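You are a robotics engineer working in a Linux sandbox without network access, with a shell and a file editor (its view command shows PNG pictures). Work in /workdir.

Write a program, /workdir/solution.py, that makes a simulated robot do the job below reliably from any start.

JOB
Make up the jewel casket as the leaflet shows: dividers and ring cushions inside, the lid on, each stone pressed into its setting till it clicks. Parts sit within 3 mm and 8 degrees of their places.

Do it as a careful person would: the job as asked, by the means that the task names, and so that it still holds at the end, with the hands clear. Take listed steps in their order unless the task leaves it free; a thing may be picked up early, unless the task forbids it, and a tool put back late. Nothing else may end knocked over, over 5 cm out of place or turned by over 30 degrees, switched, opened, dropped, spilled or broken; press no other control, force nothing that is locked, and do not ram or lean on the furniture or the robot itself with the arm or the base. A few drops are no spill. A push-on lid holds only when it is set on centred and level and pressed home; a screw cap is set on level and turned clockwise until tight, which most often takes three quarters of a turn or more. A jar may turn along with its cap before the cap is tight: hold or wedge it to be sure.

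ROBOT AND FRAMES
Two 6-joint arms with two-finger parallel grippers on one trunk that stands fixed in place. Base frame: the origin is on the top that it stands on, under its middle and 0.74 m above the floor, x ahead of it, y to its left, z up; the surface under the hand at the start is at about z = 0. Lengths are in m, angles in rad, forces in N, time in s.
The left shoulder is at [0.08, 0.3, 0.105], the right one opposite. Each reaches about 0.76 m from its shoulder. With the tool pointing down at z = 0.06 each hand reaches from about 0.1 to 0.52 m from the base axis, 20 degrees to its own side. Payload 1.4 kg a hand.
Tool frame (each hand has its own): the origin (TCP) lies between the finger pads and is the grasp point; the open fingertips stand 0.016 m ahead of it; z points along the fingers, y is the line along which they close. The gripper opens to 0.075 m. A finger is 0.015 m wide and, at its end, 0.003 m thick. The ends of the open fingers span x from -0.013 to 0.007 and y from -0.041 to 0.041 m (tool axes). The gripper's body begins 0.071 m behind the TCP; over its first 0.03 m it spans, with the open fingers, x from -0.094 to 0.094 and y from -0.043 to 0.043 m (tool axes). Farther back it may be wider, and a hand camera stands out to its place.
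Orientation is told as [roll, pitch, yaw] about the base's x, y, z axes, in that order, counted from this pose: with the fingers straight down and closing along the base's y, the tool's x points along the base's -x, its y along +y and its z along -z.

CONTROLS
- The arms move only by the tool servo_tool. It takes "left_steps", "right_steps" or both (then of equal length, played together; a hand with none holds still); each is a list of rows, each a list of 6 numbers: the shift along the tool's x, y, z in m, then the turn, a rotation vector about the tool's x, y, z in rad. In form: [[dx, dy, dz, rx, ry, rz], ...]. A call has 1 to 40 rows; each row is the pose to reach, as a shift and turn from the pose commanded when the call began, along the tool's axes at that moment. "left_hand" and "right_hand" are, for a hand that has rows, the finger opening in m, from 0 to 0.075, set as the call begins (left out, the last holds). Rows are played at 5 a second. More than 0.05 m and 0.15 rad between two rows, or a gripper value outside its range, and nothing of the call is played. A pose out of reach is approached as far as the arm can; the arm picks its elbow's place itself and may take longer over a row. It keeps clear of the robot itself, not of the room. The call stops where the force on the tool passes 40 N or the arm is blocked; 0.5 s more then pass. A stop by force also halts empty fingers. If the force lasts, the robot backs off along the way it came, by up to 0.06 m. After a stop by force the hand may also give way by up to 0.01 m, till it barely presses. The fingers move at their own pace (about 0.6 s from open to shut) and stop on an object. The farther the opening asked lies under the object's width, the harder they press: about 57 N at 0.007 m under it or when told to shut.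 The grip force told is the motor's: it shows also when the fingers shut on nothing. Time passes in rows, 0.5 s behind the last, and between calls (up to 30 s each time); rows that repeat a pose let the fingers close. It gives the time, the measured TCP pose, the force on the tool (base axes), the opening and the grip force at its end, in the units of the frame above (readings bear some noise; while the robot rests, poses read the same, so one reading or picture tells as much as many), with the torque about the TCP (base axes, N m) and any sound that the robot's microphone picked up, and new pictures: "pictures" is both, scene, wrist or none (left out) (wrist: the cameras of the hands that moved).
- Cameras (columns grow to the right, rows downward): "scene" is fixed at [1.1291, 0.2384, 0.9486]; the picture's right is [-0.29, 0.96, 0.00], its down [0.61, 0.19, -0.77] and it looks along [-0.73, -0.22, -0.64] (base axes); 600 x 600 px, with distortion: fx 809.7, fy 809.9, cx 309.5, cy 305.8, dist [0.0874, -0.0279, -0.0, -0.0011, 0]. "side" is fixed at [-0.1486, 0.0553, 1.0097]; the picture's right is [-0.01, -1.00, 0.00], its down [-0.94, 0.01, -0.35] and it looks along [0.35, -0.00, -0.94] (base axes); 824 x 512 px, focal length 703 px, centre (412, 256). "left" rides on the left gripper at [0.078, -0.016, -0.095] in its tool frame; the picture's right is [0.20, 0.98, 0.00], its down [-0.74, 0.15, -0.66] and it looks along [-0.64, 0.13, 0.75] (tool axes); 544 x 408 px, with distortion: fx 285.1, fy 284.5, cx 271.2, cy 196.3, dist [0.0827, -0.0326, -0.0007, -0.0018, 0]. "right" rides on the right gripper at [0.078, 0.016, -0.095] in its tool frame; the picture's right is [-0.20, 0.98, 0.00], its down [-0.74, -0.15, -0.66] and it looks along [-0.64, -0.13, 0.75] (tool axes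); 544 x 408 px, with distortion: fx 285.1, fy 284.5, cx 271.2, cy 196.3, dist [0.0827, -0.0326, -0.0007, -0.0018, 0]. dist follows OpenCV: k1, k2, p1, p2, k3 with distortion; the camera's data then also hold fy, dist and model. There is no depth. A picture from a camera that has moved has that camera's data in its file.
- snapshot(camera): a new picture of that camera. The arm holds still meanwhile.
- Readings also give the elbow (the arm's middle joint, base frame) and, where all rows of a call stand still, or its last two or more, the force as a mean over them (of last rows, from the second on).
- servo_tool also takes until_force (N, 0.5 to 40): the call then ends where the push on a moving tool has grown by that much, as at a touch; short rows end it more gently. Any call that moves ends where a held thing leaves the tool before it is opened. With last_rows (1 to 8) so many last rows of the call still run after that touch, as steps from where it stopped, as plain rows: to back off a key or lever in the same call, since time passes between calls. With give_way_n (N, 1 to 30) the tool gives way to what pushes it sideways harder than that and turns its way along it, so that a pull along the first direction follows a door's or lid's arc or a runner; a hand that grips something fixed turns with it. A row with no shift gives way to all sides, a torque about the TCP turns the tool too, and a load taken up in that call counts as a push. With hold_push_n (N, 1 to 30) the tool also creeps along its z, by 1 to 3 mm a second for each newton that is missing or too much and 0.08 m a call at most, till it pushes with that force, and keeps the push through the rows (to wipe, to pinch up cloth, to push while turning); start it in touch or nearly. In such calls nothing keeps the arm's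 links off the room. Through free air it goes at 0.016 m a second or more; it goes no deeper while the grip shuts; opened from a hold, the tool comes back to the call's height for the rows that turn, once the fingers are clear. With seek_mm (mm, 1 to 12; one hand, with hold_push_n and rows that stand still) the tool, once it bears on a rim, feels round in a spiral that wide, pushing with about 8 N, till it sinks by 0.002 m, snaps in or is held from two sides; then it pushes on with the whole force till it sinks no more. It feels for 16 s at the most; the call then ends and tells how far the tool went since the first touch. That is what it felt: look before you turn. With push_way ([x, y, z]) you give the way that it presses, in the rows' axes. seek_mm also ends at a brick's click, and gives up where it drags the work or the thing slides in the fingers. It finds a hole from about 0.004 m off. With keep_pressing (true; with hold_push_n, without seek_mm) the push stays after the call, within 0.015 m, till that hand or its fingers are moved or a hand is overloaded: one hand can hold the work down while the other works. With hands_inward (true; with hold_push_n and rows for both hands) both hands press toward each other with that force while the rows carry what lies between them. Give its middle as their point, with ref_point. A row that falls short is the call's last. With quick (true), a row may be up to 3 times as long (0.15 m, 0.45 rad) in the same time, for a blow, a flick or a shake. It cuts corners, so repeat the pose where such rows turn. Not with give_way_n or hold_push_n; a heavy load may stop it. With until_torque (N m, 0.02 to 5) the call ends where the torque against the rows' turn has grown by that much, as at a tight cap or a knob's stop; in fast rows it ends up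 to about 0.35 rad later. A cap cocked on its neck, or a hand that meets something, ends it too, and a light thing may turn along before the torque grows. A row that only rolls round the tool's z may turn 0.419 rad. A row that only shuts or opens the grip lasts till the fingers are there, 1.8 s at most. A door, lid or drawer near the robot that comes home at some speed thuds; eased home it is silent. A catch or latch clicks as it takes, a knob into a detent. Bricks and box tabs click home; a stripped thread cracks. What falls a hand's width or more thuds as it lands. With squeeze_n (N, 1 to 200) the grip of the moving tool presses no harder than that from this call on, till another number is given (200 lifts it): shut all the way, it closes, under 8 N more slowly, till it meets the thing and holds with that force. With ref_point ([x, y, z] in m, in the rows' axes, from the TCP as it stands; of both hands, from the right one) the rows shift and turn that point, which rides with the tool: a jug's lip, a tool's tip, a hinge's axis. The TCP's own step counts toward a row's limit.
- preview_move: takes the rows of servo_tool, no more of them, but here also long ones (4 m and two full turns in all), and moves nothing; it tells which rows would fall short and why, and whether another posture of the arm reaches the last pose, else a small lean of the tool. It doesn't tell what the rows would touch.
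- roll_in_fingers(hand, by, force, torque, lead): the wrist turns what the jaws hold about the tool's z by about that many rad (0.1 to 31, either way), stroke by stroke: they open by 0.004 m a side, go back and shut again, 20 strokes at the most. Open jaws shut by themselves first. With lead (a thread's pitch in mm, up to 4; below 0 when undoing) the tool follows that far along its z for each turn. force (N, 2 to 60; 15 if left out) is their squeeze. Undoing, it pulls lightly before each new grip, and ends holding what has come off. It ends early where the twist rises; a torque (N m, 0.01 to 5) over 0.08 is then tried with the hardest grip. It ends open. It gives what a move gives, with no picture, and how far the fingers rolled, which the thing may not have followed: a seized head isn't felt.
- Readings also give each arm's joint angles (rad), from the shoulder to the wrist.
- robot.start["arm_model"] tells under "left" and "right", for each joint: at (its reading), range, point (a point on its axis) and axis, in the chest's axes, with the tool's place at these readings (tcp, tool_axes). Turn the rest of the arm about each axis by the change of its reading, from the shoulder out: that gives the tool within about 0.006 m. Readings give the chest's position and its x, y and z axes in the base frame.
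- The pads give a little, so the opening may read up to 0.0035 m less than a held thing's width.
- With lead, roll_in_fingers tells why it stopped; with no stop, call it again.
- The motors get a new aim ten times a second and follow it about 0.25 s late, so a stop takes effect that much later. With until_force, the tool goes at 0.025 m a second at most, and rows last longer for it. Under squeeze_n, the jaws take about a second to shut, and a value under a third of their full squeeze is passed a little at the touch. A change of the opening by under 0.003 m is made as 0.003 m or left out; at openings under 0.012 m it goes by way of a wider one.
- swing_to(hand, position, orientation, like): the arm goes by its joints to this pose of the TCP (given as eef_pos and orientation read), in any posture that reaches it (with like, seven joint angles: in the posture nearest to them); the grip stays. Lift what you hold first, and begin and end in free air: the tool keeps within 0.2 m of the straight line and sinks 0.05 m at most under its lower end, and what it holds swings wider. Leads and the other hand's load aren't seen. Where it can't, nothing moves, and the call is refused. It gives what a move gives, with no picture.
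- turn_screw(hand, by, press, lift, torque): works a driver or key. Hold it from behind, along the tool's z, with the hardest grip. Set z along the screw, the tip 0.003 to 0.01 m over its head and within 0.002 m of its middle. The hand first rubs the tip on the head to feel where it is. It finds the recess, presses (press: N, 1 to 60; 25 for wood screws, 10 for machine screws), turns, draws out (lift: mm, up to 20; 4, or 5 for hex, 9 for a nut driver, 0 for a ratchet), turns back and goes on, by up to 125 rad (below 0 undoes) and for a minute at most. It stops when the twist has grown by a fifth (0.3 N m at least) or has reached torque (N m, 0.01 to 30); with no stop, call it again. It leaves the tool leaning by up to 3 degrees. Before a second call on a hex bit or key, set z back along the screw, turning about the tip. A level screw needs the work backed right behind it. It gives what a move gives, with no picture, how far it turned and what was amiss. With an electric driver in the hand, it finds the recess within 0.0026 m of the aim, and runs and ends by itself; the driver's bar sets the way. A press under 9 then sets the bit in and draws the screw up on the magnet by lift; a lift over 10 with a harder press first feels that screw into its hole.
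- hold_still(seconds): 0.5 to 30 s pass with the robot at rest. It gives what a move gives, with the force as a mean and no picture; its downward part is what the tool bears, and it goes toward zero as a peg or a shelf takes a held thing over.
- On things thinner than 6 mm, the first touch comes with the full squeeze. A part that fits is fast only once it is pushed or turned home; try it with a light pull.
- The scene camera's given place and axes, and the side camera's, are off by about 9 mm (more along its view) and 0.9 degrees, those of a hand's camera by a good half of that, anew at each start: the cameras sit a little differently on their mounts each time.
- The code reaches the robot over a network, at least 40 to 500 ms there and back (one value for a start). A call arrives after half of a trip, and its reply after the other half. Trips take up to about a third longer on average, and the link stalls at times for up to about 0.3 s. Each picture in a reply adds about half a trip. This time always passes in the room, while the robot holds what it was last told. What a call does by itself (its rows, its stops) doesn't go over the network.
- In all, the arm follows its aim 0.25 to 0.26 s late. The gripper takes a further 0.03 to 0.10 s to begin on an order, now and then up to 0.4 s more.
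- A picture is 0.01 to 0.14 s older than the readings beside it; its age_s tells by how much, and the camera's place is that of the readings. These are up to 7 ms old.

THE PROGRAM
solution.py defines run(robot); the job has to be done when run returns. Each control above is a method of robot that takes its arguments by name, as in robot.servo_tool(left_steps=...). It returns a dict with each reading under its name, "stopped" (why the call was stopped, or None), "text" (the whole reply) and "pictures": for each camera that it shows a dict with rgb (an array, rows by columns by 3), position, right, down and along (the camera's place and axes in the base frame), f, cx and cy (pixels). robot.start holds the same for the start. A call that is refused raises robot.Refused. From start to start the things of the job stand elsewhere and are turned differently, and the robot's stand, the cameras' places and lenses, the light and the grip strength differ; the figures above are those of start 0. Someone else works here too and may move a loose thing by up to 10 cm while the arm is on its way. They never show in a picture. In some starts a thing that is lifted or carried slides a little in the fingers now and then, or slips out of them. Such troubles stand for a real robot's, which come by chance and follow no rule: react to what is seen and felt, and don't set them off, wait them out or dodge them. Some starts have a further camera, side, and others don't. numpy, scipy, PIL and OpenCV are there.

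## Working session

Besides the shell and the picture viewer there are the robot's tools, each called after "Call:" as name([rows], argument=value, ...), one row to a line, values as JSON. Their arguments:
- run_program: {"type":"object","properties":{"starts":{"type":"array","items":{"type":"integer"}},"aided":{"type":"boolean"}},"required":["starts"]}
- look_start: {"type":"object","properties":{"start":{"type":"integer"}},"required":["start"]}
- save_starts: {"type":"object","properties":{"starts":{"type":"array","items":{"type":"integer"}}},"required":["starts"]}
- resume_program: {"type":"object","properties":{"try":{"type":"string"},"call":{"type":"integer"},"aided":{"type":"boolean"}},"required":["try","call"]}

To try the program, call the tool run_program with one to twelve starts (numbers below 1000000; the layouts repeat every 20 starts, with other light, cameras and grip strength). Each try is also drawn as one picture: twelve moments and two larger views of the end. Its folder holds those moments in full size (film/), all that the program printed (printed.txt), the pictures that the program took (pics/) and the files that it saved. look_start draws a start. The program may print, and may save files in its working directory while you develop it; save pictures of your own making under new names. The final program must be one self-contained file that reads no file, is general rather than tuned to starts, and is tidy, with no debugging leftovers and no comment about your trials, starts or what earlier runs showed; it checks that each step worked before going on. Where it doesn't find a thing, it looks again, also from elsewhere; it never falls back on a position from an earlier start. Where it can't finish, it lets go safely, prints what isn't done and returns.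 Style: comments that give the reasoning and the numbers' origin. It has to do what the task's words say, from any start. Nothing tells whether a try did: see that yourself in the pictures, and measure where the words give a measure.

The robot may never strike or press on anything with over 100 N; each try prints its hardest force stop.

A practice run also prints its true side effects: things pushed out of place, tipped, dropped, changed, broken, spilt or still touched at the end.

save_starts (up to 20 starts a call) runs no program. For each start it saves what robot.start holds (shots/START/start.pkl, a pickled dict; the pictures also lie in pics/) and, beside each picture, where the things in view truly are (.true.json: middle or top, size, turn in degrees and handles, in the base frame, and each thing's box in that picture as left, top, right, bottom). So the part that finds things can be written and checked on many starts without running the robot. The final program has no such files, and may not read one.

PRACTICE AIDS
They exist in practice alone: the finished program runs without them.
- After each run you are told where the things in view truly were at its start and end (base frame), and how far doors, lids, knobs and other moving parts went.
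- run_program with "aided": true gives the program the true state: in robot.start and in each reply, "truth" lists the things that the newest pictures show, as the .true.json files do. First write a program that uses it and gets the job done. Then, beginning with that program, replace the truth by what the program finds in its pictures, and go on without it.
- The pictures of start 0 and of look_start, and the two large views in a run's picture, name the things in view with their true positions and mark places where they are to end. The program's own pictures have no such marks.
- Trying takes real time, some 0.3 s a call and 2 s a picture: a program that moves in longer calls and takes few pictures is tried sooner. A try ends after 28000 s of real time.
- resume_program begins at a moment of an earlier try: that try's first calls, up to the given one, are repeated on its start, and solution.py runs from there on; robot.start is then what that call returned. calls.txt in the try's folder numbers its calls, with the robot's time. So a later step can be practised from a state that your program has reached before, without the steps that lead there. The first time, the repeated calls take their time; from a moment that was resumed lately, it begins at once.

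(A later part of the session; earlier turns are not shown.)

```bash
cd /workdir; awk '$1>=298' runs/052_start254/trace.txt | grep -v "track\|casket\|mount" | cut -c1-170 | awk '$1<=335 || $1>=378' | head -70
```

```text
 300   hold est[-19.8  -1.1  71.8] y90 t1 true[-19  -1  71] y-90 t1 slid=None gap=34.2
 300 ** off [ 0.0  0.0 -4.0]
 301       lower l d[-1.2  1.1 29.7] r[ 0.1  0.1 -0.1] F[ 2.9 -4.8  1.7] sunk=3.2 aside=[0.0 0.0 0.0]
 302       lower l d[ 0.1 -0.8 32.4] r[-0.4 -0.2 -0.1] F[-1.2  2.5 -0.5] sunk=-2.7 aside=[0.0 0.0 0.0]
 303       lower l d[-0.5 -0.3 28.9] r[ 0.2  0.0 -0.1] F[ 2.2 -4.1  1.3] sunk=0.8 aside=[0.0 0.0 0.0]
 304       lower l d[-0.0  0.9 23.3] r[0.0 0.0 0.0] F[ 2.4 -4.1  1.5] sunk=5.6 aside=[0.0 0.0 0.0]
 305       lower l d[ 0.1 -0.0 21.8] r[-0.0 -0.1 -0.0] F[ 0.7 -0.2  1.2] sunk=1.5 aside=[0.0 0.0 0.0]
 306       lower l d[-0.2 -0.0 21.3] r[-0.0 -0.1 -0.0] F[ 0.7 -0.3  0.1] sunk=0.5 aside=[0.0 0.0 0.0]
 307       lower l d[ 0.5 -1.1 21.0] r[-0.3 -0.2  0.0] F[ 1.1 -0.1  0.0] sunk=0.3 aside=[0.0 0.0 0.0]
 308       lower l d[-1.2  0.8 15.9] r[0.5 0.3 0.0] F[-2.2  4.4 -2.1] sunk=5.1 aside=[0.0 0.0 0.0]
 309       lower l d[-0.1 -0.3 12.4] r[-0.1  0.1  0.1] F[ 2.2 -4.1  1.4] sunk=3.6 aside=[0.0 0.0 0.0]
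 310       lower l d[-0.2 -0.3  9.5] r[0.0 0.1 0.0] F[ 0.8  0.2 -0.5] sunk=2.9 aside=[0.0 0.0 0.0]
 311       lower l d[ 0.2 -0.6  6.9] r[-0.1  0.1  0.1] F[ 0.7 -1.3  0.0] sunk=2.6 aside=[0.0 0.0 0.0]
 312       lower l d[-0.2  1.3  4.3] r[ 0.1 -0.0  0.0] F[ 0.2 -1.8 -0.2] sunk=2.7 aside=[0.0 0.0 0.0]
 313       lower l d[ 0.3 -0.1  3.7] r[-0.2 -0.2  0.1] F[ 0.0 -0.8  0.0] sunk=0.6 aside=[0.0 0.0 0.0]
 314       lower l d[-0.6  1.5  0.8] r[ 0.2 -0.0  0.0] F[ 0.6  0.4 -0.9] sunk=2.8 aside=[0.0 0.0 0.0]
 315       lower l d[ 0.4 -1.3  2.7] r[-0.4 -0.1 -0.0] F[-1.6  1.4 -0.6] sunk=-1.8 aside=[0.0 0.0 0.0]
 316       lower l d[-0.2  0.2 -0.0] r[ 0.1  0.2 -0.0] F[ 0.0 -0.2  0.0] sunk=0.9 aside=[0.0 0.0 0.0]
 316   in l d[-0.2  0.2 -0.0] r[ 0.1  0.2 -0.0] at[-25   0  53]
 318       gap want=44.2 before=44.3 now=44.3
 318   dropped l d[ 0.7 -3.5  2.6] r[-0.8  0.0 -0.1] at[-24  -4  55] gap=44.3
 325       lower l d[ 0.7  0.4 10.7] r[-0.2 -0.0  0.2] F[ 1.3 -0.5  0.6] sunk=2.2 aside=[0.0 0.0 0.0]
 326       lower l d[0.8 0.9 8.5] r[-0.2  0.1  0.2] F[ 2.5 -4.7  0.0] sunk=2.3 aside=[0.0 0.0 0.0]
 327       lower l d[0.6 0.4 7.9] r[-0.2 -0.1  0.0] F[ 2.0 -2.6  0.3] sunk=0.6 aside=[0.0 0.0 0.0]
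 328       lower l d[0.6 0.3 7.2] r[-0.2 -0.1  0.1] F[-0.6  0.0  0.3] sunk=0.7 aside=[0.0 0.0 0.0]
 329       lower l d[-0.2  0.3  5.5] r[ 0.2 -0.3  0.0] F[-0.8  2.4  0.1] sunk=1.7 aside=[0.0 0.0 0.0]
 330       lower l d[ 0.2 -0.4  5.0] r[ 0.1 -0.1  0.0] F[-0.9  1.9 -0.6] sunk=0.5 aside=[0.0 0.0 0.0]
 331       lower l d[ 0.2 -0.4  4.7] r[ 0.1 -0.1  0.0] F[ 0.3 -0.3  1.7] sunk=0.3 aside=[0.0 0.0 0.0]
 332       lower l d[-0.3 -0.1  3.2] r[-0.2 -0.0 -0.0] F[ 1.3 -1.3  3.7] sunk=1.5 aside=[0.0 0.0 0.0]
 333       lower l d[-0.1 -0.4  4.2] r[-0.4  0.1 -0.1] F[ 0.9 -0.6  2.0] sunk=-1.0 aside=[0.0 0.0 0.0]
 334       lower l d[-0.2 -0.3  4.3] r[-0.3  0.1 -0.0] F[-0.2  0.8  1.0] sunk=-1.1 aside=[0.0 0.0 0.0]
 335       lower l d[ 0.0 -0.1  3.7] r[ 0.4  0.4 -0.0] F[-2.3  2.0  3.2] sunk=-0.5 aside=[0.0 0.0 0.0]
 383       lower l d[-0.4 -0.4 18.7] r[-0.0 -0.0  0.1] F[ 0.7 -0.2  4.3] sunk=-0.1 aside=[0.0 0.0 0.0]
 384       lower l d[-0.3 -0.7 18.9] r[-0.3 -0.1  0.1] F[ 0.3 -0.3  4.4] sunk=-0.3 aside=[0.0 0.0 0.0]
 385       lower l d[-0.2 -0.6 19.1] r[-0.1 -0.1 -0.1] F[ 0.3 -1.4  3.8] sunk=-0.5 aside=[0.0 0.0 0.0]
 386       lower l d[-0.3 -0.5 19.0] r[-0.1  0.0  0.1] F[-2.6  1.2  2.6] sunk=-0.3 aside=[0.0 0.0 0.0]
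 386   touch l d[-0.3 -0.5 14.0] r[-0.1  0.0  0.1] at[20  1 65] across=0.5 excess=14.0
 387       push l d[-0.3 -0.1 13.5] r[-1.2  0.1 -0.2] F[ 0.0 -0.3  8.6] force=4.0
 388       push l d[-0.2 -0.3 13.3] r[-0.7  0.4 -0.1] F[ 1.2 -0.9 10.9] force=7.0
 389       push l d[0.3 1.2 7.1] r[0.2 0.0 0.1] F[0.6 0.5 3.0] force=10
 390       push l d[ 0.4  4.1 -2.7] r[1.7 0.4 0.1] F[ 1.5 -1.7  9.4] force=10
 397       lower l d[-0.3  0.5  9.3] r[ 0.0  0.2 -0.0] F[-0.5  1.1 -1.1] sunk=1.8 aside=[0.0 0.0 0.0]
 398       lower l d[-0.5 -0.2  4.5] r[ 0.0 -0.0 -0.0] F[ 1.1 -1.5  2.3] sunk=4.8 aside=[0.0 0.0 0.0]
 399       lower l d[-0.4 -0.1  4.0] r[-0.1 -0.1  0.0] F[ 1.4 -1.1  2.8] sunk=0.5 aside=[0.0 0.0 0.0]
 400       lower l d[-0.4 -0.1  4.3] r[-0.2 -0.2  0.0] F[ 2.4 -2.5  3.5] sunk=-0.3 aside=[0.0 0.0 0.0]
 401       lower l d[-0.0  0.0  3.5] r[ 0.0  0.0 -0.1] F[-0.9  0.7  5.0] sunk=0.5 aside=[0.0 0.0 0.0]
 402       lower l d[-0.4 -0.1  3.5] r[ 0.0  0.0 -0.1] F[-0.9  1.3  4.9] sunk=0.0 aside=[0.0 0.0 0.0]
 402   touch l d[-0.4 -0.1 -1.5] r[ 0.0  0.0 -0.1] at[20  1 49] across=0.5 excess=-1.5
 404 ** cushion: fitted
```

Call:
run_program(starts=[260,262,263,264,267,268], aided=true)

```text
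start 260: the program ran to its end; ended at 2131 s after 1343 calls; force stops 0; side effects: none; picture: runs/053_start260/film.png
truly, at the start (base frame, m): long divider middle [0.18, 0.202, 0.023], turned -90.0 degrees; short divider middle [0.275, 0.137, 0.023], turned 0.0 degrees; short divider middle [0.275, 0.192, 0.023], turned 0.0 degrees; ring cushion middle [0.319, 0.34, 0.01], turned 5.0 degrees; ring cushion middle [0.373, 0.263, 0.022], turned 162.0 degrees; casket lid middle [0.317, -0.148, 0.027], turned 165.0 degrees; round turquoise stone middle [0.171, -0.193, 0.019], turned -165.0 degrees; round turquoise stone middle [0.12, 0.004, 0.007], turned -2.0 degrees; round turquoise stone middle [0.334, 0.015, 0.019], turned -134.0 degrees; round turquoise stone middle [0.39, -0.327, 0.007], turned 124.0 degrees; oval carnelian stone middle [0.116, -0.094, 0.007], turned 39.0 degrees; oval carnelian stone middle [0.164, -0.317, 0.007], turned 158.0 degrees; square lapis stone middle [0.252, -0.278, 0.019], turned -131.0 degrees; square lapis stone middle [0.357, -0.276, 0.019], turned -128.0 degrees; round amethyst stone middle [0.431, -0.275, 0.008], turned -115.0 degrees; casket leaflet middle [0.511, 0.033, 0.133], turned -90.0 degrees
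truly, at the end (base frame, m): long divider middle [0.265, 0.002, 0.027], turned -90.0 degrees; short divider middle [0.265, -0.02, 0.027], turned 180.0 degrees; short divider middle [0.265, 0.023, 0.027], turned 0.0 degrees; ring cushion middle [0.285, 0.002, 0.026], turned 90.0 degrees; ring cushion middle [0.245, 0.002, 0.033], turned 90.0 degrees; casket lid middle [0.317, -0.148, 0.027], turned 165.0 degrees; round turquoise stone middle [0.171, -0.193, 0.019], turned -165.0 degrees; round turquoise stone middle [0.12, 0.004, 0.007], turned -2.0 degrees; round turquoise stone middle [0.334, 0.015, 0.019], turned -134.0 degrees; round turquoise stone middle [0.39, -0.327, 0.007], turned 124.0 degrees; oval carnelian stone middle [0.116, -0.094, 0.007], turned 39.0 degrees; oval carnelian stone middle [0.164, -0.317, 0.007], turned 158.0 degrees; square lapis stone middle [0.252, -0.278, 0.019], turned -131.0 degrees; square lapis stone middle [0.357, -0.276, 0.019], turned -128.0 degrees; round amethyst stone middle [0.431, -0.275, 0.008], turned -115.0 degrees; casket body middle [0.265, 0.002, 0.029], turned -90.0 degrees
323 off [ 3.0  4.0 11.0]
374 cushion: its top is 9 mm off
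433 cushion: no sure grip was found
565 cushion: it is no longer where it was
687 cushion: no sure grip was found
740 cushion: no sure grip was found
769 cushion: it is no longer where it was
843 cushion: no sure grip was found
916 cushion: the fingers closed on something wider
988 cushion: no sure grip was found
1052 cushion: no sure grip was found
1120 cushion: no sure grip was found
1196 cushion: no sure grip was found
1274 cushion: no sure grip was found
1339 cushion: no sure grip was found
1339 Stopped, because the cushion could not be fitted. Not fitted: 1 x cushion.
calls 1344 pics 221 cpu 275

start 262: the program ran to its end; ended at 2904 s after 2752 calls; force stops 0; side effects: none; picture: runs/053_start262/film.png
truly, at the start (base frame, m): long divider middle [0.23, 0.202, 0.023], turned -90.0 degrees; short divider middle [0.325, 0.137, 0.023], turned 0.0 degrees; short divider middle [0.325, 0.192, 0.023], turned 0.0 degrees; ring cushion middle [0.45, 0.314, 0.018], turned 87.0 degrees; ring cushion middle [0.266, 0.325, 0.018], turned 162.0 degrees; casket lid middle [0.377, -0.173, 0.027], turned -90.0 degrees; round turquoise stone middle [0.193, -0.241, 0.019], turned -16.0 degrees; round turquoise stone middle [0.146, -0.176, 0.007], turned -80.0 degrees; round turquoise stone middle [0.342, 0.094, 0.019], turned 124.0 degrees; round turquoise stone middle [0.388, -0.069, 0.019], turned -176.0 degrees; oval carnelian stone middle [0.22, -0.049, 0.019], turned 149.0 degrees; oval carnelian stone middle [0.25, -0.335, 0.007], turned 60.0 degrees; square lapis stone middle [0.308, -0.147, 0.019], turned 89.0 degrees; square lapis stone middle [0.405, -0.283, 0.019], turned -161.0 degrees; round amethyst stone middle [0.49, -0.281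, 0.007], turned 177.0 degrees; casket body middle [0.315, 0.002, 0.029], turned -90.0 degrees
truly, at the end (base frame, m): long divider middle [0.314, 0.003, 0.027], turned -90.0 degrees; short divider middle [0.314, 0.025, 0.027], turned 0.0 degrees; short divider middle [0.314, -0.019, 0.027], turned 0.0 degrees; ring cushion middle [0.356, 0.282, 0.022], turned 110.0 degrees; ring cushion middle [0.294, 0.003, 0.026], turned 90.0 degrees; casket lid middle [0.377, -0.173, 0.027], turned -90.0 degrees; round turquoise stone middle [0.193, -0.241, 0.019], turned -16.0 degrees; round turquoise stone middle [0.146, -0.176, 0.007], turned -80.0 degrees; round turquoise stone middle [0.342, 0.094, 0.019], turned 124.0 degrees; round turquoise stone middle [0.388, -0.069, 0.019], turned -176.0 degrees; oval carnelian stone middle [0.22, -0.049, 0.019], turned 149.0 degrees; oval carnelian stone middle [0.25, -0.335, 0.007], turned 60.0 degrees; square lapis stone middle [0.308, -0.147, 0.019], turned 89.0 degrees; square lapis stone middle [0.405, -0.283, 0.019], turned -161.0 degrees; round amethyst stone middle [0.49, -0.281, 0.007], turned 177.0 degrees; casket body middle [0.314, 0.003, 0.029], turned -90.0 degrees
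339 off [-1.0 -5.0 11.0]
381 cushion: its top is 16 mm off
444 cushion: no sure grip was found
603 cushion: it does not go in between the dividers
677 cushion: it does not go in between the dividers
807 cushion: it does not go in between the dividers
883 cushion: it does not go in between the dividers
1012 cushion: it does not go in between the dividers
1085 cushion: it does not go in between the dividers
1215 cushion: it does not go in between the dividers
1291 cushion: it does not go in between the dividers
1421 cushion: it does not go in between the dividers
1498 cushion: it does not go in between the dividers
1625 cushion: it does not go in between the dividers
1701 cushion: it does not go in between the dividers
1831 cushion: it does not go in between the dividers
1906 cushion: it does not go in between the dividers
2037 cushion: it does not go in between the dividers
2115 cushion: it does not go in between the dividers
2240 cushion: it does not go in between the dividers
2317 cushion: it does not go in between the dividers
2445 cushion: it does not go in between the dividers
2524 cushion: it does not go in between the dividers
2653 cushion: it does not go in between the dividers
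2726 cushion: it does not go in between the dividers
2748 Stopped, because the cushion could not be fitted. Not fitted: 2 x cushion.
calls 2753 pics 217 cpu 170

start 263: the program ran to its end; ended at 596 s after 480 calls; force stops 0; side effects: none; picture: runs/053_start263/film.png
truly, at the start (base frame, m): long divider middle [0.23, 0.152, 0.023], turned -90.0 degrees; short divider middle [0.325, 0.087, 0.023], turned 0.0 degrees; short divider middle [0.325, 0.142, 0.023], turned 0.0 degrees; ring cushion middle [0.439, 0.223, 0.022], turned -42.0 degrees; ring cushion middle [0.271, 0.278, 0.016], turned -174.0 degrees; casket lid middle [0.377, -0.223, 0.027], turned -90.0 degrees; round turquoise stone middle [0.206, -0.039, 0.019], turned 0.0 degrees; round turquoise stone middle [0.227, 0.02, 0.019], turned -95.0 degrees; round turquoise stone middle [0.234, -0.357, 0.019], turned -155.0 degrees; oval carnelian stone middle [0.157, -0.253, 0.007], turned 166.0 degrees; oval carnelian stone middle [0.314, -0.336, 0.019], turned 61.0 degrees; square lapis stone middle [0.346, -0.322, 0.019], turned 99.0 degrees; round amethyst stone middle [0.413, -0.334, 0.019], turned -156.0 degrees; casket body middle [0.315, -0.048, 0.029], turned -90.0 degrees; casket board middle [0.315, -0.048, 0.011], turned -90.0 degrees; casket leaflet middle [0.573, -0.038, 0.133], turned -88.0 degrees
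truly, at the end (base frame, m): long divider middle [0.314, -0.048, 0.027], turned -90.0 degrees; short divider middle [0.315, -0.071, 0.027], turned 0.0 degrees; short divider middle [0.315, -0.026, 0.027], turned 180.0 degrees; ring cushion middle [0.334, -0.049, 0.026], turned -90.0 degrees; ring cushion middle [0.294, -0.049, 0.026], turned -90.0 degrees; casket lid middle [0.377, -0.223, 0.027], turned -90.0 degrees; round turquoise stone middle [0.206, -0.039, 0.019], turned 0.0 degrees; round turquoise stone middle [0.227, 0.02, 0.019], turned -95.0 degrees; round turquoise stone middle [0.389, 0.008, 0.019], turned 5.0 degrees; round turquoise stone middle [0.234, -0.357, 0.019], turned -155.0 degrees; oval carnelian stone middle [0.157, -0.253, 0.007], turned 166.0 degrees; oval carnelian stone middle [0.314, -0.336, 0.019], turned 61.0 degrees; square lapis stone middle [0.346, -0.322, 0.019], turned 99.0 degrees; square lapis stone middle [0.388, -0.074, 0.019], turned 119.0 degrees; round amethyst stone middle [0.413, -0.334, 0.019], turned -156.0 degrees; nail brush middle [0.462, 0.65, 0.177], turned -90.0 degrees
344 cushion: no sure grip was found
378 off [-5.0 -1.0 11.0]
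443 off [-1.0 -3.0 11.0]
calls 481 pics 56 cpu 60

start 264: the program ran to its end; ended at 764 s after 475 calls; force stops 0; side effects: none; picture: runs/053_start264/film.png
truly, at the start (base frame, m): long divider middle [0.23, 0.202, 0.023], turned -90.0 degrees; short divider middle [0.325, 0.137, 0.023], turned 0.0 degrees; short divider middle [0.325, 0.192, 0.023], turned 0.0 degrees; ring cushion middle [0.395, 0.253, 0.022], turned 27.0 degrees; ring cushion middle [0.176, 0.27, 0.018], turned -106.0 degrees; casket lid middle [0.377, -0.173, 0.027], turned -90.0 degrees; round turquoise stone middle [0.146, -0.203, 0.007], turned -80.0 degrees; round turquoise stone middle [0.234, -0.025, 0.019], turned 53.0 degrees; round turquoise stone middle [0.266, -0.132, 0.019], turned -113.0 degrees; round turquoise stone middle [0.259, -0.324, 0.007], turned 69.0 degrees; oval carnelian stone middle [0.2, 0.053, 0.019], turned 51.0 degrees; oval carnelian stone middle [0.396, -0.327, 0.007], turned -69.0 degrees; square lapis stone middle [0.301, -0.324, 0.007], turned 124.0 degrees; square lapis stone middle [0.348, -0.337, 0.007], turned 5.0 degrees; round amethyst stone middle [0.445, -0.315, 0.007], turned -147.0 degrees; casket body middle [0.315, 0.002, 0.029], turned -90.0 degrees
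truly, at the end (base frame, m): long divider middle [0.315, 0.002, 0.027], turned -90.0 degrees; short divider middle [0.314, 0.024, 0.027], turned 0.0 degrees; short divider middle [0.325, 0.176, 0.018], turned 0.0 degrees; ring cushion middle [0.395, 0.253, 0.022], turned 27.0 degrees; ring cushion middle [0.177, 0.269, 0.017], turned -104.0 degrees; casket lid middle [0.377, -0.173, 0.027], turned -90.0 degrees; round turquoise stone middle [0.146, -0.203, 0.007], turned -80.0 degrees; round turquoise stone middle [0.234, -0.025, 0.019], turned 53.0 degrees; round turquoise stone middle [0.266, -0.132, 0.019], turned -113.0 degrees; round turquoise stone middle [0.259, -0.324, 0.007], turned 69.0 degrees; oval carnelian stone middle [0.2, 0.053, 0.019], turned 51.0 degrees; oval carnelian stone middle [0.396, -0.327, 0.007], turned -69.0 degrees; square lapis stone middle [0.301, -0.324, 0.007], turned 124.0 degrees; square lapis stone middle [0.348, -0.337, 0.007], turned 5.0 degrees; round amethyst stone middle [0.445, -0.315, 0.007], turned -147.0 degrees; casket body middle [0.315, 0.002, 0.029], turned -90.0 degrees
226 short divider: it slipped out of the fingers
234 short divider: it is no longer where it was
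246 short divider: it is no longer where it was
263 short divider: it is no longer where it was
277 short divider: it is no longer where it was
285 short divider: it is no longer where it was
302 short divider: it is no longer where it was
316 short divider: it is no longer where it was
368 short divider: no sure grip was found
435 short divider: no sure grip was found
463 short divider: it is no longer where it was
470 short divider: it is no longer where it was
470 Stopped, because the short divider could not be fitted. Not fitted: 1 x short divider, 2 x cushion.
calls 476 pics 75 cpu 83

start 267: the program ran to its end; ended at 2391 s after 1664 calls; force stops 0; side effects: none; picture: runs/053_start267/film.png
truly, at the start (base frame, m): long divider middle [0.23, 0.002, 0.023], turned -90.0 degrees; short divider middle [0.325, -0.063, 0.023], turned 0.0 degrees; short divider middle [0.325, -0.008, 0.023], turned 0.0 degrees; ring cushion middle [0.176, 0.091, 0.018], turned 71.0 degrees; ring cushion middle [0.415, 0.139, 0.014], turned 151.0 degrees; casket lid middle [0.331, -0.373, 0.027], turned -135.0 degrees; round turquoise stone middle [0.197, -0.424, 0.019], turned -22.0 degrees; round turquoise stone middle [0.218, -0.202, 0.019], turned -174.0 degrees; round turquoise stone middle [0.373, -0.48, 0.019], turned -130.0 degrees; round turquoise stone middle [0.365, -0.544, 0.007], turned -2.0 degrees; oval carnelian stone middle [0.165, -0.197, 0.007], turned -100.0 degrees; oval carnelian stone middle [0.437, -0.533, 0.007], turned 90.0 degrees; square lapis stone middle [0.369, -0.032, 0.019], turned 96.0 degrees; square lapis stone middle [0.265, -0.526, 0.007], turned 50.0 degrees; round amethyst stone middle [0.336, -0.48, 0.019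], turned -113.0 degrees; casket body middle [0.315, -0.198, 0.029], turned -90.0 degrees
truly, at the end (base frame, m): long divider middle [0.315, -0.198, 0.027], turned 90.0 degrees; short divider middle [0.315, -0.221, 0.028], turned 0.0 degrees; short divider middle [0.314, -0.176, 0.027], turned 0.0 degrees; ring cushion middle [0.293, -0.199, 0.026], turned 92.0 degrees; ring cushion middle [0.335, -0.198, 0.026], turned -90.0 degrees; casket lid middle [0.331, -0.373, 0.027], turned -135.0 degrees; round turquoise stone middle [0.197, -0.424, 0.019], turned -22.0 degrees; round turquoise stone middle [0.218, -0.202, 0.019], turned -174.0 degrees; round turquoise stone middle [0.373, -0.48, 0.019], turned -130.0 degrees; round turquoise stone middle [0.365, -0.544, 0.007], turned -2.0 degrees; oval carnelian stone middle [0.165, -0.197, 0.007], turned -100.0 degrees; oval carnelian stone middle [0.437, -0.533, 0.007], turned 90.0 degrees; square lapis stone middle [0.369, -0.032, 0.019], turned 96.0 degrees; square lapis stone middle [0.265, -0.526, 0.007], turned 50.0 degrees; round amethyst stone middle [0.336, -0.48, 0.019], turned -113.0 degrees; casket body middle [0.315, -0.198, 0.029], turned -90.0 degrees
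317 off [ 0.0  0.0 -4.0]
369 cushion: its top is -5 mm off
413 cushion: the fingers closed on something wider
461 cushion: no sure grip was found
629 cushion: it does not go in between the dividers
701 cushion: it does not go in between the dividers
833 cushion: it does not go in between the dividers
939 cushion: no sure grip was found
1002 cushion: no sure grip was found
1067 cushion: no sure grip was found
1131 cushion: no sure grip was found
1202 cushion: no sure grip was found
1261 cushion: no sure grip was found
1325 cushion: no sure grip was found
1390 cushion: no sure grip was found
1458 cushion: no sure grip was found
1530 cushion: the fingers came down on something
1594 cushion: no sure grip was found
1660 cushion: no sure grip was found
1660 Stopped, because the cushion could not be fitted. Not fitted: 1 x cushion.
calls 1665 pics 260 cpu 338

start 268: the program ran to its end; ended at 2082 s after 1232 calls; force stops 0; side effects: none; picture: runs/053_start268/film.png
truly, at the start (base frame, m): long divider middle [0.23, 0.202, 0.023], turned -90.0 degrees; short divider middle [0.325, 0.137, 0.023], turned 0.0 degrees; short divider middle [0.325, 0.192, 0.023], turned 0.0 degrees; ring cushion middle [0.283, 0.297, 0.022], turned 31.0 degrees; ring cushion middle [0.353, 0.3, 0.022], turned 93.0 degrees; casket lid middle [0.377, -0.173, 0.027], turned -90.0 degrees; round turquoise stone middle [0.213, -0.19, 0.019], turned 117.0 degrees; round turquoise stone middle [0.16, -0.093, 0.007], turned 94.0 degrees; round turquoise stone middle [0.301, -0.231, 0.019], turned -77.0 degrees; round turquoise stone middle [0.26, -0.317, 0.007], turned -73.0 degrees; oval carnelian stone middle [0.153, 0.018, 0.007], turned 72.0 degrees; oval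 carnelian stone middle [0.314, -0.28, 0.019], turned -54.0 degrees; square lapis stone middle [0.291, -0.093, 0.019], turned 88.0 degrees; square lapis stone middle [0.421, -0.27, 0.019], turned -89.0 degrees; round amethyst stone middle [0.407, -0.303, 0.019], turned 167.0 degrees; casket body middle [0.315, 0.002, 0.029], turned -90.0 degrees
truly, at the end (base frame, m): long divider middle [0.315, 0.002, 0.027], turned -90.0 degrees; short divider middle [0.315, 0.024, 0.027], turned 0.0 degrees; short divider middle [0.315, -0.02, 0.027], turned 0.0 degrees; ring cushion middle [0.295, 0.003, 0.033], turned 90.0 degrees; ring cushion middle [0.335, 0.002, 0.026], turned 90.0 degrees; casket lid middle [0.377, -0.173, 0.027], turned -90.0 degrees; round turquoise stone middle [0.213, -0.19, 0.019], turned 118.0 degrees; round turquoise stone middle [0.16, -0.093, 0.007], turned 94.0 degrees; round turquoise stone middle [0.301, -0.231, 0.019], turned -77.0 degrees; round turquoise stone middle [0.26, -0.317, 0.007], turned -73.0 degrees; oval carnelian stone middle [0.153, 0.018, 0.007], turned 72.0 degrees; oval carnelian stone middle [0.314, -0.28, 0.019], turned -54.0 degrees; square lapis stone middle [0.291, -0.093, 0.019], turned 88.0 degrees; square lapis stone middle [0.421, -0.27, 0.019], turned -89.0 degrees; round amethyst stone middle [0.407, -0.303, 0.019], turned 167.0 degrees; nail brush middle [0.462, 0.7, 0.177], turned -90.0 degrees
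300 off [ 3.0  4.0 11.0]
351 cushion: its top is 12 mm off
400 cushion: no sure grip was found
558 cushion: no sure grip was found
611 cushion: no sure grip was found
664 cushion: no sure grip was found
730 cushion: no sure grip was found
792 cushion: no sure grip was found
859 cushion: no sure grip was found
927 cushion: no sure grip was found
974 cushion: it is no longer where it was
1035 cushion: no sure grip was found
1105 cushion: no sure grip was found
1173 cushion: no sure grip was found
1227 cushion: the fingers came down on something
1227 Stopped, because the cushion could not be fitted. Not fitted: 1 x cushion.
calls 1233 pics 207 cpu 291
```

```bash
cd /workdir && wc -l src/* && ls runs | tail -30
```

```text
   273 src/10_shapes.py
   296 src/20_vision.py
   150 src/25_blobs.py
   193 src/30_model.py
   376 src/40_arm.py
   373 src/50_parts.py
   326 src/60_bench.py
   220 src/70_planner.py
   391 src/80_job.py
  2598 total
039_start221
039_start223
040_start226
040_start228
040_start230
040_start234
041_start221
041_start228
042_start221
043_start241
044_start243
044_start245
044_start246
044_start250
044_start252
044_start254
045_start252
046_start252
047_start254
048_start254
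049_start254
050_start254
051_start254
052_start254
053_start260
053_start262
053_start263
053_start264
053_start267
053_start268
```

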